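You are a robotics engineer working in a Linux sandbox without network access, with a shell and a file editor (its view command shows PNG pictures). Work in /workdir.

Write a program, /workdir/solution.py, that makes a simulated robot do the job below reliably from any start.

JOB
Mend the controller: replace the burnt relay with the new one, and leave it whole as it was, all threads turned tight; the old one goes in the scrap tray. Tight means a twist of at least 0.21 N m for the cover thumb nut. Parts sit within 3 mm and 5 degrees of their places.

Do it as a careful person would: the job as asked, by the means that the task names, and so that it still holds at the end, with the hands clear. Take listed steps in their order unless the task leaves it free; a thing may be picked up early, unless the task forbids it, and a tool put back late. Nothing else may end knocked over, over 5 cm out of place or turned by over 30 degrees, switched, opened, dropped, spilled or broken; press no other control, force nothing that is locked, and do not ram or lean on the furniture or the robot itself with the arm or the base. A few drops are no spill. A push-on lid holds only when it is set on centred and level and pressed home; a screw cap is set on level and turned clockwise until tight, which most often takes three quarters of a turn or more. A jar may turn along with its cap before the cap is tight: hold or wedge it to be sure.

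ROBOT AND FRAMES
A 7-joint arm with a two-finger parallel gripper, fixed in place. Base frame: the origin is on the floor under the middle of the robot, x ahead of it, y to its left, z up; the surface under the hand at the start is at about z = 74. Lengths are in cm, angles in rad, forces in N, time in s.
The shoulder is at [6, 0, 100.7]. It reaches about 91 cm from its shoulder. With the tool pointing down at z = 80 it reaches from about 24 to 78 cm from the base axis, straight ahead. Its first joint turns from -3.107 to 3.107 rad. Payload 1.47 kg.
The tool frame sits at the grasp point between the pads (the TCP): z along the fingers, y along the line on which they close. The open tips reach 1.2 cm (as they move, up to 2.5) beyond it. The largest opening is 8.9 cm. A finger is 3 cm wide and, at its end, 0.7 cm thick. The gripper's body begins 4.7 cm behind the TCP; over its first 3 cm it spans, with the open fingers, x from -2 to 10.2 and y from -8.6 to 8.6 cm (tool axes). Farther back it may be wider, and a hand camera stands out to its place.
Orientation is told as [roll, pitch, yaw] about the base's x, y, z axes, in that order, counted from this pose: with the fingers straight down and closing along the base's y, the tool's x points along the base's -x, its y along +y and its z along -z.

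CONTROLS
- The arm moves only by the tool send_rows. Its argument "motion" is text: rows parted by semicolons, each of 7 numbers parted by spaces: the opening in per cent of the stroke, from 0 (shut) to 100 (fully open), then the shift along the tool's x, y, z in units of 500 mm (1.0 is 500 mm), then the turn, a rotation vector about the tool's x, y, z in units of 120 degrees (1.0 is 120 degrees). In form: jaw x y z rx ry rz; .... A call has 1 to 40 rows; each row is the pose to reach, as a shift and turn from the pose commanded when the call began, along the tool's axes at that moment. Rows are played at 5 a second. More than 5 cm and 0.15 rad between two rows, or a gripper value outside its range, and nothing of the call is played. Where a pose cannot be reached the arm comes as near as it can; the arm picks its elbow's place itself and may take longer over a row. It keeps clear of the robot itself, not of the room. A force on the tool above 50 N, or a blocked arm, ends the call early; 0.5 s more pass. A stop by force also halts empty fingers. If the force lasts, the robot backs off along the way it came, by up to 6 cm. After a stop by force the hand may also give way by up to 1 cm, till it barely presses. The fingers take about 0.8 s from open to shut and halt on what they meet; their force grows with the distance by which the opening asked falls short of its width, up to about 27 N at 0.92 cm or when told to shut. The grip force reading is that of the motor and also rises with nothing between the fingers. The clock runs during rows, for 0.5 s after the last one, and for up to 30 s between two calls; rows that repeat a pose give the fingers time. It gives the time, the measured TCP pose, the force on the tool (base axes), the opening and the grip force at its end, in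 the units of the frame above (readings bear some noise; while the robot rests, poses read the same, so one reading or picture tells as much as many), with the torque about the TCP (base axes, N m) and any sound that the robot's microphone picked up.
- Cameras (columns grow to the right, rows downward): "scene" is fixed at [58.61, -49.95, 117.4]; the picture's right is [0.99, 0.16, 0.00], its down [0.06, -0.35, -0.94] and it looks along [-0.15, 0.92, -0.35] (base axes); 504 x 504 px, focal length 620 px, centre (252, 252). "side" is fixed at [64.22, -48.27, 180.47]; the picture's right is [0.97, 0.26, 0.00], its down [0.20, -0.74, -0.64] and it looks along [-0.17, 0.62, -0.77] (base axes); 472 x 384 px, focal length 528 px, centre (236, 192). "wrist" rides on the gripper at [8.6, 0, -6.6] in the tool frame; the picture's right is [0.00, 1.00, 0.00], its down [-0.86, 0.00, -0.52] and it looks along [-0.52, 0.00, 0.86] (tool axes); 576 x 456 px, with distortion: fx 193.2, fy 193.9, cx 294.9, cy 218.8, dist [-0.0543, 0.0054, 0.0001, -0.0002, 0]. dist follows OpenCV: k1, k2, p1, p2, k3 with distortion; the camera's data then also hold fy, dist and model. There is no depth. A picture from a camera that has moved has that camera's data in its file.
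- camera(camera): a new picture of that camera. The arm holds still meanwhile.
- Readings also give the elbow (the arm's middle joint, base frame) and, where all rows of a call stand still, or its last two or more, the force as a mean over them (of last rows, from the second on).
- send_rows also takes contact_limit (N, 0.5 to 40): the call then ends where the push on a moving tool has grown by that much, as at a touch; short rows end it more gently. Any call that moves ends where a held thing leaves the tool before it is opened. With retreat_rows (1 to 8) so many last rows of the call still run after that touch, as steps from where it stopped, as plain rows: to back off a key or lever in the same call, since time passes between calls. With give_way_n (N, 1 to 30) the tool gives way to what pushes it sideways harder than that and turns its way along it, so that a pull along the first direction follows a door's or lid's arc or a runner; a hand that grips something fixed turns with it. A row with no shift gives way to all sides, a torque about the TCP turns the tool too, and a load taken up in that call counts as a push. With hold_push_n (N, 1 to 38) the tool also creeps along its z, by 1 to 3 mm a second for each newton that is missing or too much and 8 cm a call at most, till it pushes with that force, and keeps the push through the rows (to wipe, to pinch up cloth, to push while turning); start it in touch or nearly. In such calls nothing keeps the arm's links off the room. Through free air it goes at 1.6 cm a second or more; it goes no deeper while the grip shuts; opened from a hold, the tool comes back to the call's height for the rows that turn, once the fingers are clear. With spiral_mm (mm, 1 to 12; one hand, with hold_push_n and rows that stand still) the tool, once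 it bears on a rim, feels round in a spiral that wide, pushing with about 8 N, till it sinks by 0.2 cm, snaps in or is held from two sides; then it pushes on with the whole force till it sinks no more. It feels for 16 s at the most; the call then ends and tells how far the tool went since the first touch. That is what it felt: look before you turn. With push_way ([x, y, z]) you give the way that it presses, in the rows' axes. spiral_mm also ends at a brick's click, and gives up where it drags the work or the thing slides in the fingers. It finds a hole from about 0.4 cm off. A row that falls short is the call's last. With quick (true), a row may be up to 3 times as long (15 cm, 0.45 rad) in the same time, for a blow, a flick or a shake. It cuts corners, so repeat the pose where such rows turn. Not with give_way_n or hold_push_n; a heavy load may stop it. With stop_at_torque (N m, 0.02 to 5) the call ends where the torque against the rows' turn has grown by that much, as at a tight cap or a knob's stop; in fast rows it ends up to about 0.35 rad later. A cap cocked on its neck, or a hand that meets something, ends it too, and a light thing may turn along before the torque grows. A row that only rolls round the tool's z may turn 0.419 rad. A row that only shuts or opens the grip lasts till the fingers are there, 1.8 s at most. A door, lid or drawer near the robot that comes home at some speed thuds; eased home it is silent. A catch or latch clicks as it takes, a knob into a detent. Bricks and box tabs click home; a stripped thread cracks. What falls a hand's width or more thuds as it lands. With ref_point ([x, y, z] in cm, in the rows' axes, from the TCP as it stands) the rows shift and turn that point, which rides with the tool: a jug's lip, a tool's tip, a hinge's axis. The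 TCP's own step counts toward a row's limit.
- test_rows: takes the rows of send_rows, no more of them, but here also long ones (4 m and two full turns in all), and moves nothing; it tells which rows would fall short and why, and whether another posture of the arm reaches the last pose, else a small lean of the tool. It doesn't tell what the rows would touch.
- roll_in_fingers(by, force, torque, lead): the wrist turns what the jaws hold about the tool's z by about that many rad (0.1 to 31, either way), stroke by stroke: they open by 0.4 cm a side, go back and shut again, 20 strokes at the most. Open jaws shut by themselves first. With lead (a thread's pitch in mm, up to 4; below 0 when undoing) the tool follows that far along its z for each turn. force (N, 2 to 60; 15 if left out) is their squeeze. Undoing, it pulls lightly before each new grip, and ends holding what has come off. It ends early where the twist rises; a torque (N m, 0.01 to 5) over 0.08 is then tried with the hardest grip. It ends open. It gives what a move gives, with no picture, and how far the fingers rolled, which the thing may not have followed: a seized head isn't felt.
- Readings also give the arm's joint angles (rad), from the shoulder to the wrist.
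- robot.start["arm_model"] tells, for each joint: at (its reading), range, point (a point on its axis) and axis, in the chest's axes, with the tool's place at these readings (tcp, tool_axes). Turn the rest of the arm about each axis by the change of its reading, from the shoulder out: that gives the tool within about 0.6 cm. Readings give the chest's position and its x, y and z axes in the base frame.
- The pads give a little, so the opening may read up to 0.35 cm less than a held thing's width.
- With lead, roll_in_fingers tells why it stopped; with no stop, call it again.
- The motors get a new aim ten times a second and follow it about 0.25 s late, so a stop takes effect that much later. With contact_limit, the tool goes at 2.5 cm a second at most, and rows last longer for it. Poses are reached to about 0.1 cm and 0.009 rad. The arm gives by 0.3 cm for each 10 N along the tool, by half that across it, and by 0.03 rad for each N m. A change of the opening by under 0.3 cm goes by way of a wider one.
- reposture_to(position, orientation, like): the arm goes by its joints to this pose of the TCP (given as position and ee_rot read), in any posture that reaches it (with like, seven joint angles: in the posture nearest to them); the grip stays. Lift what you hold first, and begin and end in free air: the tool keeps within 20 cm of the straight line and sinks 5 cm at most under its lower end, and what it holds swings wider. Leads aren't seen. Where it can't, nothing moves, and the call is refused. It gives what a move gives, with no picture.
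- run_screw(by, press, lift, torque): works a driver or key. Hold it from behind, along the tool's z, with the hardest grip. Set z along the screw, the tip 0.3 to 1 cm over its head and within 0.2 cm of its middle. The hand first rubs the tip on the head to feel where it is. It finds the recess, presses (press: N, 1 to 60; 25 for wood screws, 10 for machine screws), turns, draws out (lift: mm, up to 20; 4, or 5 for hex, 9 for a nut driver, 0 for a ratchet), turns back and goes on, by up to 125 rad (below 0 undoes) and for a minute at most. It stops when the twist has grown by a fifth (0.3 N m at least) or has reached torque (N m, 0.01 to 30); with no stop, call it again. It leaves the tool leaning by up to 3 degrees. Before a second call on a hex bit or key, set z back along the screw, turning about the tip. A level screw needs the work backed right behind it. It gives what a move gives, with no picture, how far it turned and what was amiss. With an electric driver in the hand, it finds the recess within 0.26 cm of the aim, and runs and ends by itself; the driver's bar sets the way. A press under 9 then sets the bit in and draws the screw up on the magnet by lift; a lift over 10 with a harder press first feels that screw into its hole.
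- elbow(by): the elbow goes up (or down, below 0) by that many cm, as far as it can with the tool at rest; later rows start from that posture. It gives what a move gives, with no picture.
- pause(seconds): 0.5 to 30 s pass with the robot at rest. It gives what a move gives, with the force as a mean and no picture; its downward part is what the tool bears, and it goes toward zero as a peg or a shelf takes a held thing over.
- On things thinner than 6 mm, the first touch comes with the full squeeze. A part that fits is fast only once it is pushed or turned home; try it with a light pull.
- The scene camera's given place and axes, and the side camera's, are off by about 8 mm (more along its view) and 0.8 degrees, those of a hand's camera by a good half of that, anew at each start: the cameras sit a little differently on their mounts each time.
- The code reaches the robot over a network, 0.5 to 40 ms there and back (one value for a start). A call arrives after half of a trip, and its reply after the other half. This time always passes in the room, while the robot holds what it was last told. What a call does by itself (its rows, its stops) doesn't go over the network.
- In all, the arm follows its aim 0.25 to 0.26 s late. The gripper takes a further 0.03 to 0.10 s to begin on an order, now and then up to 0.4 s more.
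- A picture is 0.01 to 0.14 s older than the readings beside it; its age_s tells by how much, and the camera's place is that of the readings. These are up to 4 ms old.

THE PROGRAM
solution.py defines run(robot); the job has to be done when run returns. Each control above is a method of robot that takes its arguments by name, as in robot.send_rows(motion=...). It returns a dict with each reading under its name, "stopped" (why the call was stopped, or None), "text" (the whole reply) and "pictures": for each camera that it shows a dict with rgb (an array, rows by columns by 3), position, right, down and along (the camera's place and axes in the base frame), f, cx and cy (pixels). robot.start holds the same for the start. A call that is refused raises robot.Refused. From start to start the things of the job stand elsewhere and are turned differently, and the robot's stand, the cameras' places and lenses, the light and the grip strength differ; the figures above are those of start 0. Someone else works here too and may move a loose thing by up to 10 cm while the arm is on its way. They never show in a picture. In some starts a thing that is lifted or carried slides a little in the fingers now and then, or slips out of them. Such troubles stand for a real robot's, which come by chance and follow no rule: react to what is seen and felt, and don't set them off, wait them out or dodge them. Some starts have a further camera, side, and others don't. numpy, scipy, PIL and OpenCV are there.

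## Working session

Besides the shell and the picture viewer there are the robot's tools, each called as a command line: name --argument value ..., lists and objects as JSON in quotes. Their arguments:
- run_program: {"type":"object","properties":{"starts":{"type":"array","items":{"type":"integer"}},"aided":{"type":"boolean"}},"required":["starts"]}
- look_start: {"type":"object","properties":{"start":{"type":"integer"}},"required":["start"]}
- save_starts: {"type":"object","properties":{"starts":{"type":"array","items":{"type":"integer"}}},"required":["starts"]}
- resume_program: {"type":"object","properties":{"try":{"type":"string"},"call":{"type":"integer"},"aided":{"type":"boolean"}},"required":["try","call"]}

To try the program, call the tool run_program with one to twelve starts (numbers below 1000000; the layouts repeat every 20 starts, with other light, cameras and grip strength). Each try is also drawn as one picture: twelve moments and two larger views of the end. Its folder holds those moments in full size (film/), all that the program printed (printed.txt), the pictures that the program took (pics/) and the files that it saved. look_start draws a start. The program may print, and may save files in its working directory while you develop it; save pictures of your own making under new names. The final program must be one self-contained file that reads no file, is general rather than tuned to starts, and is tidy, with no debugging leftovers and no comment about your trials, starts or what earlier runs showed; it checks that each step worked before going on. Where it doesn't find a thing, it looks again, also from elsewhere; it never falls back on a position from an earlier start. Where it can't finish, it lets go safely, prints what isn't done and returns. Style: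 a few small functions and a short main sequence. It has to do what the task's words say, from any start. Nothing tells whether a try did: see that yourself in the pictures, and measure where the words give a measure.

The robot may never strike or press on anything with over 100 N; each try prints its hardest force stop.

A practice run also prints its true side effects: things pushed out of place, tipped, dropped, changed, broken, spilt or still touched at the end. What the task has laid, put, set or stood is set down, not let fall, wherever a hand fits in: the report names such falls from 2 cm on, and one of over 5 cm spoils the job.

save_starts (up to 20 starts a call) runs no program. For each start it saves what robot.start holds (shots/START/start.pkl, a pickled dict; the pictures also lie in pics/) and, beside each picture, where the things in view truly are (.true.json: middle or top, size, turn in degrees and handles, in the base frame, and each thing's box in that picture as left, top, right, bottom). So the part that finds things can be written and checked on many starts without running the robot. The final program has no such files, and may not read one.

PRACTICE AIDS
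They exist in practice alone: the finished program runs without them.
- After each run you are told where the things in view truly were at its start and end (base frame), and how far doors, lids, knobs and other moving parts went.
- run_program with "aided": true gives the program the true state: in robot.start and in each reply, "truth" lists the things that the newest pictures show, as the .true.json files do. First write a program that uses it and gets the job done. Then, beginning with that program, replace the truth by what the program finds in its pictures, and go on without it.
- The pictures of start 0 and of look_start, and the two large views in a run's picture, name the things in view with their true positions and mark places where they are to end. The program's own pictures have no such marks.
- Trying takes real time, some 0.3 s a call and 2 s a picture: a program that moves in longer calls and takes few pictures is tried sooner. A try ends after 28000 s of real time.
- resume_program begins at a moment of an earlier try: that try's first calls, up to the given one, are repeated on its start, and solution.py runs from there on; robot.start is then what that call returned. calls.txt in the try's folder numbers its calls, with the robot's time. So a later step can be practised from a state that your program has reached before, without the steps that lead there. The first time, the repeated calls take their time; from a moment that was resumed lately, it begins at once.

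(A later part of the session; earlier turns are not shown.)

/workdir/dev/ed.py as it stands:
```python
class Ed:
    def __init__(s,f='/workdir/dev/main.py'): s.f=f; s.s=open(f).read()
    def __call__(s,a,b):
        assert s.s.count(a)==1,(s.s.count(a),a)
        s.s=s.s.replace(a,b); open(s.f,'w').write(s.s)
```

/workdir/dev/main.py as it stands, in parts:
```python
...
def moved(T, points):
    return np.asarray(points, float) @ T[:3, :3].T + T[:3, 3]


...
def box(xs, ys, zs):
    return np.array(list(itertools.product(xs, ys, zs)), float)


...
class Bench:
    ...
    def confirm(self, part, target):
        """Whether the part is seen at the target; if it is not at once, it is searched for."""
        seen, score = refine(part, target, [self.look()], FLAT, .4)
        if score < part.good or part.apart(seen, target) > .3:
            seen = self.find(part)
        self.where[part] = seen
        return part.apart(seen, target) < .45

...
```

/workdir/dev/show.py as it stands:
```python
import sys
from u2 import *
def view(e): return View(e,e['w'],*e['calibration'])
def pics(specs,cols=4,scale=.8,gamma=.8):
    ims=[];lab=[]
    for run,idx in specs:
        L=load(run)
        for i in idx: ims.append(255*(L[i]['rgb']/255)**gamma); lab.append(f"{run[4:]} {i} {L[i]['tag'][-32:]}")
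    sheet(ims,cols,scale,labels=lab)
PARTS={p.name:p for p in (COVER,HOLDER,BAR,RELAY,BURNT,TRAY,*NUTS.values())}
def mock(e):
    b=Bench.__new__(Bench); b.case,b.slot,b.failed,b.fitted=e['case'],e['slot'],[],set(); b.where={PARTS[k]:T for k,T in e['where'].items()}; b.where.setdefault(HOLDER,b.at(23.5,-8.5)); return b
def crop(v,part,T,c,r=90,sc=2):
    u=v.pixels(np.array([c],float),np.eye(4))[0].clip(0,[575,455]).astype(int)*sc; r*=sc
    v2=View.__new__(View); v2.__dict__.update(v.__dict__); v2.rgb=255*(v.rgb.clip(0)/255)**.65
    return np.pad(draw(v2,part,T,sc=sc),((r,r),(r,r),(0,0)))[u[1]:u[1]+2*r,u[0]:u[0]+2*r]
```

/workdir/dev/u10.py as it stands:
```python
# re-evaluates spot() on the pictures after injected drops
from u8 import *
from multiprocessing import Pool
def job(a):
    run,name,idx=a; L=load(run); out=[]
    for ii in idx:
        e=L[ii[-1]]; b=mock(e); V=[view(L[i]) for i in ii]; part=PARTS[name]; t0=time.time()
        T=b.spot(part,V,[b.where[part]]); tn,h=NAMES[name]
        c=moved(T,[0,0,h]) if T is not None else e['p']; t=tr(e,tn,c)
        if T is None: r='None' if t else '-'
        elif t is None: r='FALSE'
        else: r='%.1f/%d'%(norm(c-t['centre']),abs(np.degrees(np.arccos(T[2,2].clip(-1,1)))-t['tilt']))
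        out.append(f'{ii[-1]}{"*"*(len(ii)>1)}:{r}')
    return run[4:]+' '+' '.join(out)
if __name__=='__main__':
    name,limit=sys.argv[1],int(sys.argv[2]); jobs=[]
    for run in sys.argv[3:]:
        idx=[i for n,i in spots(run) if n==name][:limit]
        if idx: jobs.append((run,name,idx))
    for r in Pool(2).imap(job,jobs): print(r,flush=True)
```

```bash
cd /workdir/dev; cat > e9.py <<'E'
from ed import Ed
sub=Ed()
sub("        self.failed = []                            # where the fingertips were to go in the grips that failed",
    "        self.failed, self.misses = [], 0            # the grips that came to nothing, and how many did in a row")
sub("if len(self.failed) >= 4 and part not in self.fitted:","if self.misses >= 2 and part not in self.fitted:")
sub("        self.failed += [(grip, box([-1, 1], [side * arm.opening / 2], [1, 3])) for side in (1.1, -1.1)]\n",
    "        self.failed.append((grip, box([-1, 1], [-arm.opening / 2, arm.opening / 2], [1, 3])))\n        self.misses += 1\n")
sub("        held = inv(arm.tool) @ T\n        x, y, z","        self.failed, self.misses, held = self.failed[:-1], 0, inv(arm.tool) @ T\n        x, y, z")
sub("self.failed, points = [], moved(T, box(","self.misses, points = 0, moved(T, box(")
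sub("self.arm.holding, self.part, self.failed = self.arm.width, part, []","self.arm.holding, self.part = self.arm.width, part")
sub('''    bench.fitted.discard(nut)
    if bench.confirm(nut, seated):
        bench.fitted.add(nut)
    if not tight or nut not in bench.fitted:
''','''    bench.fitted.discard(nut)
    down = bench.confirm(nut, seated)
    if norm((bench.where[nut] - seated)[:2, 3]) < .8:
        bench.fitted.add(nut)
    if not (tight and down):
''')
E
python e9.py; export OMP_NUM_THREADS=1; cat u8.py | head -30; python u10.py 'new relay' 14 017_start16 017_start1 2>&1 | tail; grep -l "INJECTED DROP new" ../runs/*/trace.txt
```

```text
# re-evaluates every logged spot() against truth
from show import *
NAMES={'cover':('controller cover',1.35),'keeper bar':('keeper bar',.4),'new relay':('relay',2.5),'burnt relay':('burnt relay',2.5),'scrap tray':('scrap tray',.4),'right thumb nut':('cover thumb nut',.7),'left thumb nut':('cover thumb nut',.7)}
import re
def spots(run):
    pics=[]
    for l in open(f'/workdir/runs/{run}/trace.txt'):
        m=re.search(r'PIC (\d+) (\S+)',l)
        if m: pics.append((int(m[1]),m[2]))
        m=re.search(r'\* spot (cover|keeper bar|new relay|burnt relay|scrap tray|\w+ thumb nut)',l)
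        if m: yield m[1],[p[0] for p in pics[-2:]] if 'inspect' in pics[-1][1] else [pics[-1][0]]
def check(run,only=None,limit=99,verbose=False):
    L=load(run); out=[]; seen=set()
    for name,idx in spots(run):
        if only and only not in name or (name,tuple(idx)) in seen or sum(o[0]==name for o in out)>=limit: continue
        seen.add((name,tuple(idx)))
        e=L[idx[-1]]; b=mock(e); V=[view(L[i]) for i in idx]; part=PARTS[name]; t0=time.time()
        T=b.spot(part,V,[b.where[part]]*(len(idx)>1) if part in b.where else ()); dt=time.time()-t0
        tn,h=NAMES[name]
        if T is None: out.append((name,run,idx,None,0,0,dt,T)); continue
        c=moved(T,[0,0,h]); t=tr(e,tn,c); look=part.look(T) if hasattr(part,'look') else part
        out.append((name,run,idx,norm(c-t.get('centre',t.get('top'))) if t else 99,refine(look,T,V,FLAT*.01,.2)[1],np.mean([v.stands_out(look,T) for v in V]),dt,T))
    return out
if __name__=='__main__':
    from multiprocessing import Pool
    from functools import partial
    res=sum(Pool(2).map(partial(check,only=sys.argv[1].strip('-') or None,limit=int(sys.argv[2])),sys.argv[3:]),[])
    for name in NAMES:
        r=[x for x in res if x[0]==name]; ok=np.array([x[3:7] for x in r if x[3] is not None and x[3]<.6])
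        if len(ok): print(name,len(ok),'err',ok[:,0].max().round(2),'score',np.percentile(ok[:,1],[0,50]).round(2),'out',np.percentile(ok[:,2],[0,50]).round(2),'t',ok[:,3].max().round(1))
Traceback (most recent call last):
  File "/workdir/dev/u10.py", line 20, in <module>
    for r in Pool(2).imap(job,jobs): print(r,flush=True)
             ~~~~~~~~~~~~^^^^^^^^^^
multiprocessing.pool.MaybeEncodingError: Error sending result: '<multiprocessing.pool.ExceptionWithTraceback object at 0x7fdf05367770>'. Reason: 'AttributeError("Can't get local object 'hues.<locals>.<lambda>'")'
../runs/016_start3/trace.txt
```

```bash
cd /workdir/dev; ls; wc -l main.py; cat mk.sh; sed -n 1,420p main.py
```

```text
a.py
b.py
drops.py
e1.py
e2.py
e3.py
e4.py
e5.py
e6.py
e7.py
e8.py
e9.py
ed.py
hand.py
inhand.py
lg.py
lib0.py
lib1.py
lib2.py
main.py
main_v1.py
main_v2.py
main_v3.py
main_v4.py
mk.sh
mont.py
mounts.pkl
show.py
slips.py
t1.py
t2.py
t3.py
t4.py
t5.py
u1.py
u10.py
u2.py
u3.py
u4.py
u5.py
u6.py
u7.py
u8.py
u9.py
v1.py
vis.py
wrap.py
1109 main.py
#!/bin/bash
# usage: mk.sh CAP 'DROPS dict'
cd /workdir/dev; (cat main.py wrap.py; echo "CAP = ${1:-900}"; echo "DROPS = ${2:-dict()}") > ../solution.py; python -c "import ast;ast.parse(open('../solution.py').read())"
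"""Mends the kiln controller: opens it, swaps the burnt relay for the new one and closes it again.

Lengths are in cm and angles in rad; poses are 4 x 4 matrices. A part's own frame has its origin under
its middle, x along its long side and z up. Parts are found by fitting their outlines to pictures.
"""
import itertools
from dataclasses import dataclass, replace
from functools import cached_property

import cv2
import numpy as np
from numpy.linalg import inv, norm
from scipy.spatial.transform import Rotation


class Retry(Exception):
    """A step went wrong in a way that another attempt may put right."""


# ---------------------------------------------------------------- geometry

def pose(x=0., y=0., z=0., rx=0., ry=0., rz=0.):
    T = np.eye(4)
    T[:3, :3], T[:3, 3] = Rotation.from_rotvec([rx, ry, rz]).as_matrix(), [x, y, z]
    return T


def numbers(T):
    """The shift and the rotation vector of a pose."""
    return np.r_[T[:3, 3], Rotation.from_matrix(T[:3, :3]).as_rotvec()]


def moved(T, points):
    return np.asarray(points, float) @ T[:3, :3].T + T[:3, 3]


def turned(T, by):
    """The pose turned on the spot; the turn is told in the base's axes."""
    return pose(*T[:3, 3]) @ by @ pose(*-T[:3, 3]) @ T


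def heading(T):
    return np.arctan2(-T[0, 1], T[1, 1])


def azimuth(T):
    return np.arctan2(T[1, 3], T[0, 3])


def tilt(axis, onto):
    """The least turn that lays an axis along another, either way round, as a rotation vector."""
    return Rotation.align_vectors(onto, axis * np.copysign(1, axis @ onto))[0].as_rotvec()


def wrap(angle):
    return (angle + np.pi) % (2 * np.pi) - np.pi


def box(xs, ys, zs):
    return np.array(list(itertools.product(xs, ys, zs)), float)


def disc(radius, z):
    return np.array([[radius * np.cos(a), radius * np.sin(a), z] for a in np.arange(16) * np.pi / 8])


def behind(block, eye, points):
    """Which points a block, given by its corners, hides from the eye."""
    t = (np.array([block.min(0) + .02, block.max(0) - .02])[:, None] - eye) / (points - eye + 1e-9)
    enter, leave = t.min(0).max(1), t.max(0).min(1)
    return (enter < leave) & (enter < 1) & (leave > 0)


def gaps(block, points):
    """How far points are from a block."""
    return norm(np.maximum(block.min(0) - points, points - block.max(0)).clip(0), axis=1)


# ---------------------------------------------------------------- the parts and the hand

@dataclass(eq=False)
class Part:
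    name: str
    patches: list               # (corners, colour) of convex patches; the search starts from the first
    solid: np.ndarray           # the block that is gripped, and that hides what is behind it
    marks: callable = None      # gives the pixels of a view that look like the first patch
    rests: tuple = (np.eye(4),)  # the ways in which it can lie
    turns: int = 1              # how many headings to try; 0 for a round part
    lit: bool = False           # its upper face stands out as pale
    good: float = .6            # the score from which a fit is believed

    @cached_property
    def corners(self):
        return np.concatenate([self.solid] + [corners for corners, _ in self.patches])

    @cached_property
    def span(self):
        return np.ptp(self.corners, axis=0).max()

    @cached_property
    def hold(self):
        """The middle and the size of what the fingers close on."""
        block = self.solid if self.span > 10 else self.corners
        return (block.min(0) + block.max(0)) / 2, np.ptp(block, axis=0)

    def look(self, T):
        """What the part looks like in this pose."""
        return self if self.turns or abs(T[2, 2]) > .7 else DIM_NUT

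    def apart(self, A, B):
        """The farthest that a point of the part is from itself in the two poses."""
        points = self.corners if self.turns else self.solid * [0, 0, 1]
        return norm(moved(A, points) - moved(B, points), axis=1).max()


QUARTER = np.pi / 2
R, G, B, BROWN = np.eye(4)                      # a picture's channels; a colour is how they rise into a patch
RED, YELLOW, BLUE, ORANGE, PALE, DARK, SOOTY = R - G, G - B, B - R, .2 * R + 1.2 * (G - B), G, -G, -R
TABLE = 74.                                     # roughly; the survey measures it
RIM, LID, STUD_TOP = 7.4, 7.7, 8.4              # heights over the table
STUD_X, SLOT_XS, RELAY_Z, BAR_Z = 10.8, (-6.2, 0, 6.2), 1.3, 6.3


def hues(low, high):
    return lambda view: cv2.morphologyEx(np.uint8((view.hue > low) & (view.hue < high)), cv2.MORPH_OPEN, np.ones((2, 2)))


def dark_spots(pixels):
    def marks(view):
        around = cv2.morphologyEx(view.rgb.min(2), cv2.MORPH_CLOSE, np.ones((pixels, pixels)))
        return (view.rgb.max(2) < .6 * around) & (view.channels @ BROWN < 15)
    return marks


def cover_patches(bottom, top):
    slots = [(box([x - .2, x + .2], [3, 6.6], [top]), -RED) for x in np.arange(-5, 6) * 1.2]
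    return [(box([-6, 6], [-6.5, -3.1], [top]), YELLOW), (box([-13, 13], [-8, 8], [bottom, top]), RED)] + slots


HANDLE, SHELL = box([-3.5, 3.5], [-.8, .8], [.3, 2.7]), box([-13, 13], [-8, 8], [0, RIM])
BODY, STRIP = box([-1.37, 1.37], [-1.67, 1.67], [.83, 4.97]), box([-11.9, 11.9], [-1.1, 1.1], [0, .8])
LABELS = [(box([-1.3, 1.3], [y], [2.7, 4.6]), PALE) for y in (-1.67, 1.67)]
PINS = [(box([x - .28, x + .28], [y], [0, .8]), YELLOW) for x in (-.7, .7) for y in (-.85, .85)]
HOLES = [(disc(.43, .8) + [x, 0, 0], .6 * B - R) for x in (-STUD_X, STUD_X)]
LIES = (pose(), pose(rx=QUARTER), pose(ry=QUARTER), pose(rx=np.pi))
BLOCK = box([-3, 3], [-3, 3], [0, 2.2])
TUMBLES = Rotation.from_quat(np.random.default_rng(0).normal(size=(120, 4))).as_rotvec()
TUB = np.r_[box([-5.97, 5.97], [-4.5, 4.5], [0, 3]), box([-5.5, 5.5], [-4.97, 4.97], [0, 3])]
BORE, KNURL = (disc(.34, 1.4), DARK), (np.r_[disc(1.38, 0), disc(1.38, 1.4)], SOOTY)

CONTROLLER = Part('controller', cover_patches(0, LID), HANDLE + [0, 0, RIM], hues(45, 70), turns=2)
ROUGHLY = replace(CONTROLLER, good=.45)
CASE = Part('case', [(SHELL, RED)], SHELL * .01)
SHUT_CASE = Part('case', [(SHELL * [1, 1, LID / RIM], RED)], SHELL * .01)
COVER = Part('cover', cover_patches(0, .3), HANDLE, hues(45, 70), turns=2)
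BAR = Part('keeper bar', [(STRIP, ORANGE)] + HOLES, STRIP, hues(12, 38), turns=2, good=.55)
RELAY = Part('new relay', [(BODY, BLUE)] + LABELS + PINS, BODY, hues(200, 245), LIES, 8, lit=True, good=.55)
BURNT = Part('burnt relay', [(BODY, BROWN + .4 * R - .7 * G)] + PINS, BODY, lambda view: view.channels @ BROWN > 15, LIES[:3], 8, good=.42)
TRAY = Part('scrap tray', [(TUB, YELLOW)], TUB * .01, hues(41, 70), turns=8)
HOLDER = Part('wooden holder', [(BLOCK, R - B)], BLOCK, hues(20, 42), turns=1, good=.5)
STUD = Part('stud', [(disc(.21, 0), B)], disc(.1, -1), turns=0)
NUT = Part('nut', [BORE, (disc(1.32, 1.4), PALE)], box([-1.4, 1.4], [-1.4, 1.4], [0, 1.4]), dark_spots(17), turns=0, good=.42)
DIM_NUT = Part('nut on its edge, or in the fingers', [KNURL], disc(.1, .7), dark_spots(41), LIES[1:2], 4, good=.5)
NUTS = {side: replace(NUT, name=f'{word} thumb nut') for side, word in ((1, 'right'), (-1, 'left'))}
LONG = COVER, BAR

WALLS = [box([-13, 13], [y, .95 * y], [0, RIM]) for y in (-8, 8)] + [box([x, .97 * x], [-8, 8], [0, RIM]) for x in (-13, 13)]
FIXTURES = [box([3, 8.7], [3.7, 7.2], [0, 4.8]), box([-8.6, 8.6], [-6.8, -4.9], [0, 2.7])]   # transformer, terminals
FIXTURES += [box([x - 1.9, x + 1.9], [-2.3, 2.3], [0, 3]) for x in SLOT_XS]
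FIXTURES += [box([x - .4, x + .4], [-.4, .4], [0, STUD_TOP]) for x in (-STUD_X, STUD_X)]
BACKDROP = [box([-32, 32], [11.5 + .4 * z, 40], [0, z + 5]) for z in range(0, 25, 5)]  # kept free for the leaflet
PARKING = {NUTS[1]: (-3, -14), NUTS[-1]: (-11, -14), COVER: (-30, 0), BAR: (-32, -13.5), RELAY: (7, -15), BURNT: (7, -15)}
LOOKOUTS = [(-27, 3), (0, -8), (26, 3), (0, 3), (36, -8), (-36, -8), (16, -8), (-16, -8)]

DOWN = pose(ry=np.pi)           # the tool pointing down
TIP = 2.47                      # from the tool's origin to the fingertips
LENS = pose(8.6, 0, -6.6, ry=-.543) @ pose(rz=QUARTER)
STROKE, PITCH = 2.5, .1         # how far the wrist turns each way on a nut, and the thread's pitch
LEAN = .96                      # of the hand that takes a lying relay to stand it up
FLAT, LOOSE = np.array([2, 2, 0, 0, 0, .5]), np.array([2, 2, 1, .1, .1, .5])


def upright(tool):
    return pose(*tool[:3, 3], rz=heading(tool)) @ DOWN


def hand_points(opening):
    """Points all over the hand, in the tool's frame."""
    half = opening / 2
    zs = np.linspace(-4.3 - .45 * half, TIP, 13)
    ys = np.interp(zs, [zs[0], -2.3, -1.4, 1.1, 1.3], half + np.array([5.3 - .15 * half, 1.9, 1.3, 1.3, .7]))
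    fingers = [box(np.linspace(-1.5, 1.5, 6), [-y, y], [z]) for y, z in [(half, TIP), *zip(ys, zs)]]
    body, camera = box(np.linspace(-2.6, 2.6, 5), np.linspace(-5.2, 5.2, 9), [-4.4]), box([6.6, 8.5, 10.4], [-1.5, 0, 1.5], [-6.6, -10])
    return np.concatenate(fingers + [body, camera, box([-6, -3, 0, 4], [-5, -2.5, 0, 2.5, 5], [-8.5, -12, -16, -22])])


# ---------------------------------------------------------------- seeing

class View:
    """A picture with its camera. With an opening it is the hand's camera, and the hand is masked.

    The mount corrects the camera's place; grey is the colour in which it shows the table.
    """

    def __init__(self, picture, opening=None, mount=np.eye(4), grey=np.full(3, 128.)):
        self.given = np.eye(4)
        self.given[:3] = np.transpose([picture[key] for key in ('right', 'down', 'along', 'position')])
        self.pose = self.given @ mount
        self.focal, self.centre = np.array([picture['f'], picture.get('fy', picture['f'])]), np.array([picture['cx'], picture['cy']])
        self.dist = np.array(picture.get('dist', np.zeros(5)), float)
        self.rgb = cv2.GaussianBlur(np.float32(picture['rgb'] * (grey.mean() / grey)), (0, 0), .6)
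        hue, saturation, value = cv2.split(cv2.cvtColor(self.rgb, cv2.COLOR_RGB2HSV))
        self.hue = hue * (saturation > .3) * (saturation * value > 10)
        warm, dull = cv2.split(-np.diff(np.log(self.rgb + 3)))
        brown = (170 * dull - 25).clip(0, 50) * (warm > .45 * dull) * (warm < 2 * dull) * (warm + dull < 1.1)
        brown *= cv2.dilate(self.rgb[..., 0], np.ones((5, 5))) < 2.2 * grey.mean()      # bare wood is much paler than the table
        self.channels, self.masks = np.dstack([self.rgb, cv2.GaussianBlur(brown, (0, 0), 1)]), {}
        self.clear = np.pad(np.ones(np.subtract(self.rgb.shape[:2], 6), np.uint8), 3)
        if opening is not None:
            self.mask_hand(opening / 2)

    def mask_hand(self, half):
        self.clear[int(self.centre[1] + .76 * self.focal[1]):] = 0
        tip = TIP + .15 - .06 * half ** 2
        finger = np.r_[box([-1.6, 1.6], [half + .25, half + 1], [tip]), box([-1.6, 1.6], [half + .25, half + 1.6], [tip - 4])]
        link = np.r_[box([-2, 2], [half + .6, half + 2.8], [tip - 4]), box([-2, 2], [2, half + 4.5], [-5])]
        for corners, side in itertools.product((finger, link), (1, -1)):
            uv = self.pixels(corners * [1, side, 1], self.given @ inv(LENS))
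            cv2.fillConvexPoly(self.clear, cv2.convexHull(np.int32(uv.round())), 0)

    def rays(self, points, T):
        q = moved(inv(self.pose) @ T, points)
        return q[:, :2] / np.maximum(q[:, 2:], .05)

    def pixels(self, points, T):
        xy = self.rays(points, T)
        r = np.minimum((xy ** 2).sum(1, keepdims=True), 5)
        k1, k2, p1, p2, k3 = self.dist
        bent = xy * (1 + k1 * r + k2 * r ** 2 + k3 * r ** 3 + 2 * xy @ [[p2], [p1]]) + r * [p2, p1]
        return bent * self.focal + self.centre

    def on_level(self, uv, z):
        """Where the rays through these pixels meet the height z."""
        xy = cv2.undistortPoints(((uv - self.centre) / self.focal)[:, None], np.eye(3), self.dist)[:, 0]
        rays = np.c_[xy, np.ones(len(xy))] @ self.pose[:3, :3].T
        return self.pose[:3, 3] + rays * (z - self.pose[2, 3]) / np.minimum(rays[:, 2:], -1e-3)

    def colours(self, points, T):
        """The colours at these points of the frame T, and which of the points are in sight."""
        uv = self.pixels(points, T)[None]
        return sample(self.rgb, uv)[0], sample(self.clear, uv)[0] > 0

    def mask(self, part):
        """The pixels that look like the part's first patch."""
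        if part.marks not in self.masks:
            self.masks[part.marks] = np.uint8(part.marks(self)) & self.clear
        return self.masks[part.marks]

    def stands_out(self, part, T):
        """By how much more the part's first patch is marked than what lies around it; 0 if it is mostly hidden."""
        hull = cv2.convexHull(np.int32(self.pixels(part.patches[0][0], T).round().clip(-999, 999)))
        left, top = (hull.min((0, 1)) - 5).clip(0, np.subtract(self.clear.shape[::-1], 1))
        right, bottom = (hull.max((0, 1)) + 6).clip(1)
        clear, mask = self.clear[top:bottom, left:right], self.mask(part)[top:bottom, left:right]
        inside = cv2.fillConvexPoly(0 * clear, hull - np.int32([left, top]), 1) & clear
        around = cv2.dilate(inside, np.ones((11, 11))) & clear & ~inside
        return (inside.sum() > (.4 if part.span > 10 else .75) * cv2.contourArea(hull)) * (cv2.mean(mask, inside)[0] - cv2.mean(mask, around)[0])

    def outline(self, part, T):
        """The points of the patches' outlines that are in sight, their pixels, inward normals and colours."""
        top = part.solid[np.argsort(moved(T, part.solid)[:, 2])[4:]]
        points, sides, inks = [], [], []
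        for corners, ink in part.patches + [(top, PALE)] * (part.lit and bool(abs(T[2, :3]).max() > .94)):
            flat = np.float32(self.rays(corners, T) * self.focal)
            ring = cv2.convexHull(flat, returnPoints=False)[:, 0]
            if points and cv2.contourArea(flat[ring]) < .7 * cv2.arcLength(flat[ring], True):
                continue
            side = corners[np.roll(ring, -1)] - corners[ring]
            count = np.ceil(12 * norm(side, axis=1) / (norm(side, axis=1).sum() + .01) ** .5 + 1e-6).astype(int)
            which = np.repeat(np.arange(len(ring)), count)
            share = (np.arange(len(which)) - (count.cumsum() - count)[which] + .5) / count[which]
            points.append(corners[ring][which] + share[:, None] * side[which])
            sides.append(side[which])
            inks += [ink] * len(which)
        points = np.concatenate(points)
        uv = self.pixels(points, T)
        along = self.pixels(points + 1e-3 * np.concatenate(sides), T) - uv
        normals = along[:, ::-1] * [-1, 1] / (norm(along, axis=1, keepdims=True) + 1e-12)
        seen = (sample(self.clear, uv[None])[0] > 0) & ~behind(part.solid, moved(inv(T), self.pose[:3, 3]), points)
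        return points[seen], uv[seen], normals[seen], np.float32(inks)[seen]

    def edges(self, uv, normals, inks, reach):
        """How many pixels along each normal the colour sets in, and how clearly, from 0 to 1."""
        steps = np.arange(-reach - 2, reach + 2.1, .5)
        line = sample(self.channels, uv[:, None] + steps[:, None] * normals[:, None])
        rise, toned = (((v[:, 4:] - v[:, :-4]) * inks[:, None]).sum(2).clip(0) for v in (line, 16 * np.sqrt(line + 4)))
        steps, inner = steps[2:-2], toned[:, 1:-1]
        peaks = inner * (inner >= toned[:, :-2]) * (inner > toned[:, 2:])
        best = (np.sqrt(peaks) * np.exp(-(steps[1:-1] / reach) ** 2)).argmax(1)
        near = rise ** 3 * (abs(steps - steps[best + 1, None]) < 1.6) + 1e-9
        return near @ steps / near.sum(1), (peaks[np.arange(len(uv)), best] / 15).clip(0, 1)


def sample(image, uv):
    return cv2.remap(image, np.float32(uv.clip(-9, 9999)), None, cv2.INTER_LINEAR)


def fit(part, guess, views, slack, reach, rounds=6, axes=np.eye(4), lens_slack=np.zeros(6)):
    """Draws the part's outline onto the edges in the views; gives its pose, a score and a correction of the lens.

    The slack tells how far the pose may be off along and about the axes; the reach, how far off edges are sought.
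    """
    frame = pose(*guess[:3, 3] - axes[:3, 3]) @ axes
    sigma, p = np.r_[slack, lens_slack], np.zeros(12)
    free = np.flatnonzero(sigma)
    nudges, prior = 1e-4 * np.eye(12)[free], sigma[free] ** -2.

    def placed(p, view=None):
        T = frame @ pose(*p[:6]) @ inv(frame) @ guess
        return view.pose @ inv(view.pose @ pose(*p[6:])) @ T if view and lens_slack.any() else T

    for k in range(rounds):
        rows = []
        for view in views:
            points, uv, normals, inks = view.outline(part, placed(p, view))
            if len(points) < 8:
                return guess, 0., np.eye(4)
            pixels = max(2, round(reach * .6 ** k * view.focal[0] / norm(guess[:3, 3] - view.pose[:3, 3])))
            slopes = [((view.pixels(points, placed(p + nudge, view)) - uv) * normals).sum(1) / 1e-4 for nudge in nudges]
            rows.append([*view.edges(uv, normals, inks, pixels), *slopes])
        gap, weight, *slopes = np.hstack(rows)
        J, step = np.transpose(slopes), np.zeros(len(free))
        for width in (pixels, pixels / 2, pixels / 4):
            w = weight / (1 + ((gap - J @ step) / width) ** 2) ** 2
            step = np.linalg.solve(J.T * w @ J + np.diag(prior), J.T * w @ gap - prior * p[free])
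        p[free] += step
    return placed(p), np.mean(weight * np.exp(-(gap - J @ step) ** 2 / 2)), pose(*p[6:])


def refine(part, guess, views, slack=LOOSE, reach=.8, axes=np.eye(4)):
    """Fits the large patches first and then all; gives the pose and its score."""
    large = replace(part, patches=part.patches[:2]) if len(part.patches) > 9 else part
    T = fit(large, guess, views, slack, reach, axes=axes)[0]
    return fit(part, T, views, slack, .2, 2, axes)[:2]


def guesses(part, view, levels):
    """Poses in which the part, resting at one of these heights, would account for a blob of its marks."""
    mark = part.patches[0][0]
    size, borders = np.ptp(mark, axis=0).max(), cv2.findContours(view.mask(part), cv2.RETR_LIST, cv2.CHAIN_APPROX_NONE)[0]
    for level, rest in itertools.product(levels, part.rests):
        rest = pose(z=level - moved(rest, part.corners)[:, 2].min()) @ rest
        middle = moved(rest, mark.mean(0))
        for blob in (border[:, 0] for border in borders if len(border) > min(24, 5 * size)):
            (x, y), sides, angle = cv2.minAreaRect(np.float32(view.on_level(blob, middle[2])[:, :2]))
            for turn in np.linspace(0, 360, max(1, part.turns), endpoint=False) if .4 < max(sides) / size < 1.9 else ():
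                yield pose(x, y, rz=np.radians(angle + 90 * (sides[1] > sides[0]) + turn)) @ pose(*-middle[:2]) @ rest


def detect(part, views, levels, allowed, slack, known=()):
    """The part's best pose in these views, or None, and by how much its score is better than need be."""
    def marked(T):
        return np.mean([view.stands_out(part, T) for view in views])

    def best(fits, count):
        return sorted(fits, key=lambda found: found[1] + .5 * marked(found[0]))[-count:]

    reach = min(2, .3 * part.span)
    starts = best(((T, 0) for T in guesses(part, views[-1], levels) if allowed(T)), 32)
    rough = best((fit(part, T, views, slack, reach, 4)[:2] for T, _ in starts), 6)
    fits = (refine(part, T, views, slack, reach) for T in [T for T, _ in rough] + list(known))
    found = best(((T, score - part.good) for T, score in fits if score > part.good and marked(T) > .3 and allowed(T)), 1)
    return found[0] if found else (None, -1)


def resting(part, T, place):
    """The part set down on this place in eight headings, and tilted a little from T to bring a face down."""
    axis, most = (abs(T[2, :3]).argmax(), .35) if part.turns else (2, .7)       # a nut on its edge has to topple
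    turn = tilt(T[:3, axis], [0, 0, 1])
    T = pose(0, 0, 0, *turn * most / max(most, norm(turn))) @ T
    T = pose(*-moved(T, part.solid.mean(0))[:2], -moved(T, part.corners)[:, 2].min()) @ T
    return [place @ pose(rz=k * QUARTER / 2 - heading(T)) @ T for k in range(8)]


# ---------------------------------------------------------------- moving

class Arm:
    def __init__(self, robot):
        self.robot, self.holding = robot, 0     # the width of what is held
        self.twist = 0.                         # the wrist's angle when the hand stands upright and faces outwards
        self.note(robot.start)
        self.opening = self.width

    def note(self, reply):
        self.tool = pose(*reply['position'], *Rotation.from_euler('xyz', reply['ee_rot']).as_rotvec()) @ DOWN
        self.width, self.joints, self.text = reply['gripper_width'], reply['joint angles'], reply['text']
        self.wrist = self.joints[6]
        if self.tool[2, 2] < -.95:
            self.twist = self.wrist - azimuth(self.tool) + heading(self.tool)
        if self.holding and (self.width < self.holding - .45 or 'left the tool' in self.text):
            self.holding = 0
            raise Retry('it slipped out of the fingers')
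        return reply['stopped']

    def twisted(self):
        return abs(self.joints[2]) + abs(self.joints[4]) > 1.2

    def motion(self, rows):
        """The text for rows of six numbers, each relative to the pose at which they begin."""
        scale = np.repeat([50, np.radians(120)], 3)
        return '; '.join(' '.join(f'{x:.6f}' for x in [min(100, self.opening / .089), *row / scale]) for row in np.array(rows))

    def play(self, rows, **guard):
        """Plays rows; tells whether the guard ended them."""
        stopped = self.note(self.robot.send_rows(motion=self.motion(rows), **guard))
        if stopped and not guard:
            raise Retry(stopped)
        return bool(stopped)

    def fingers(self, opening):
```

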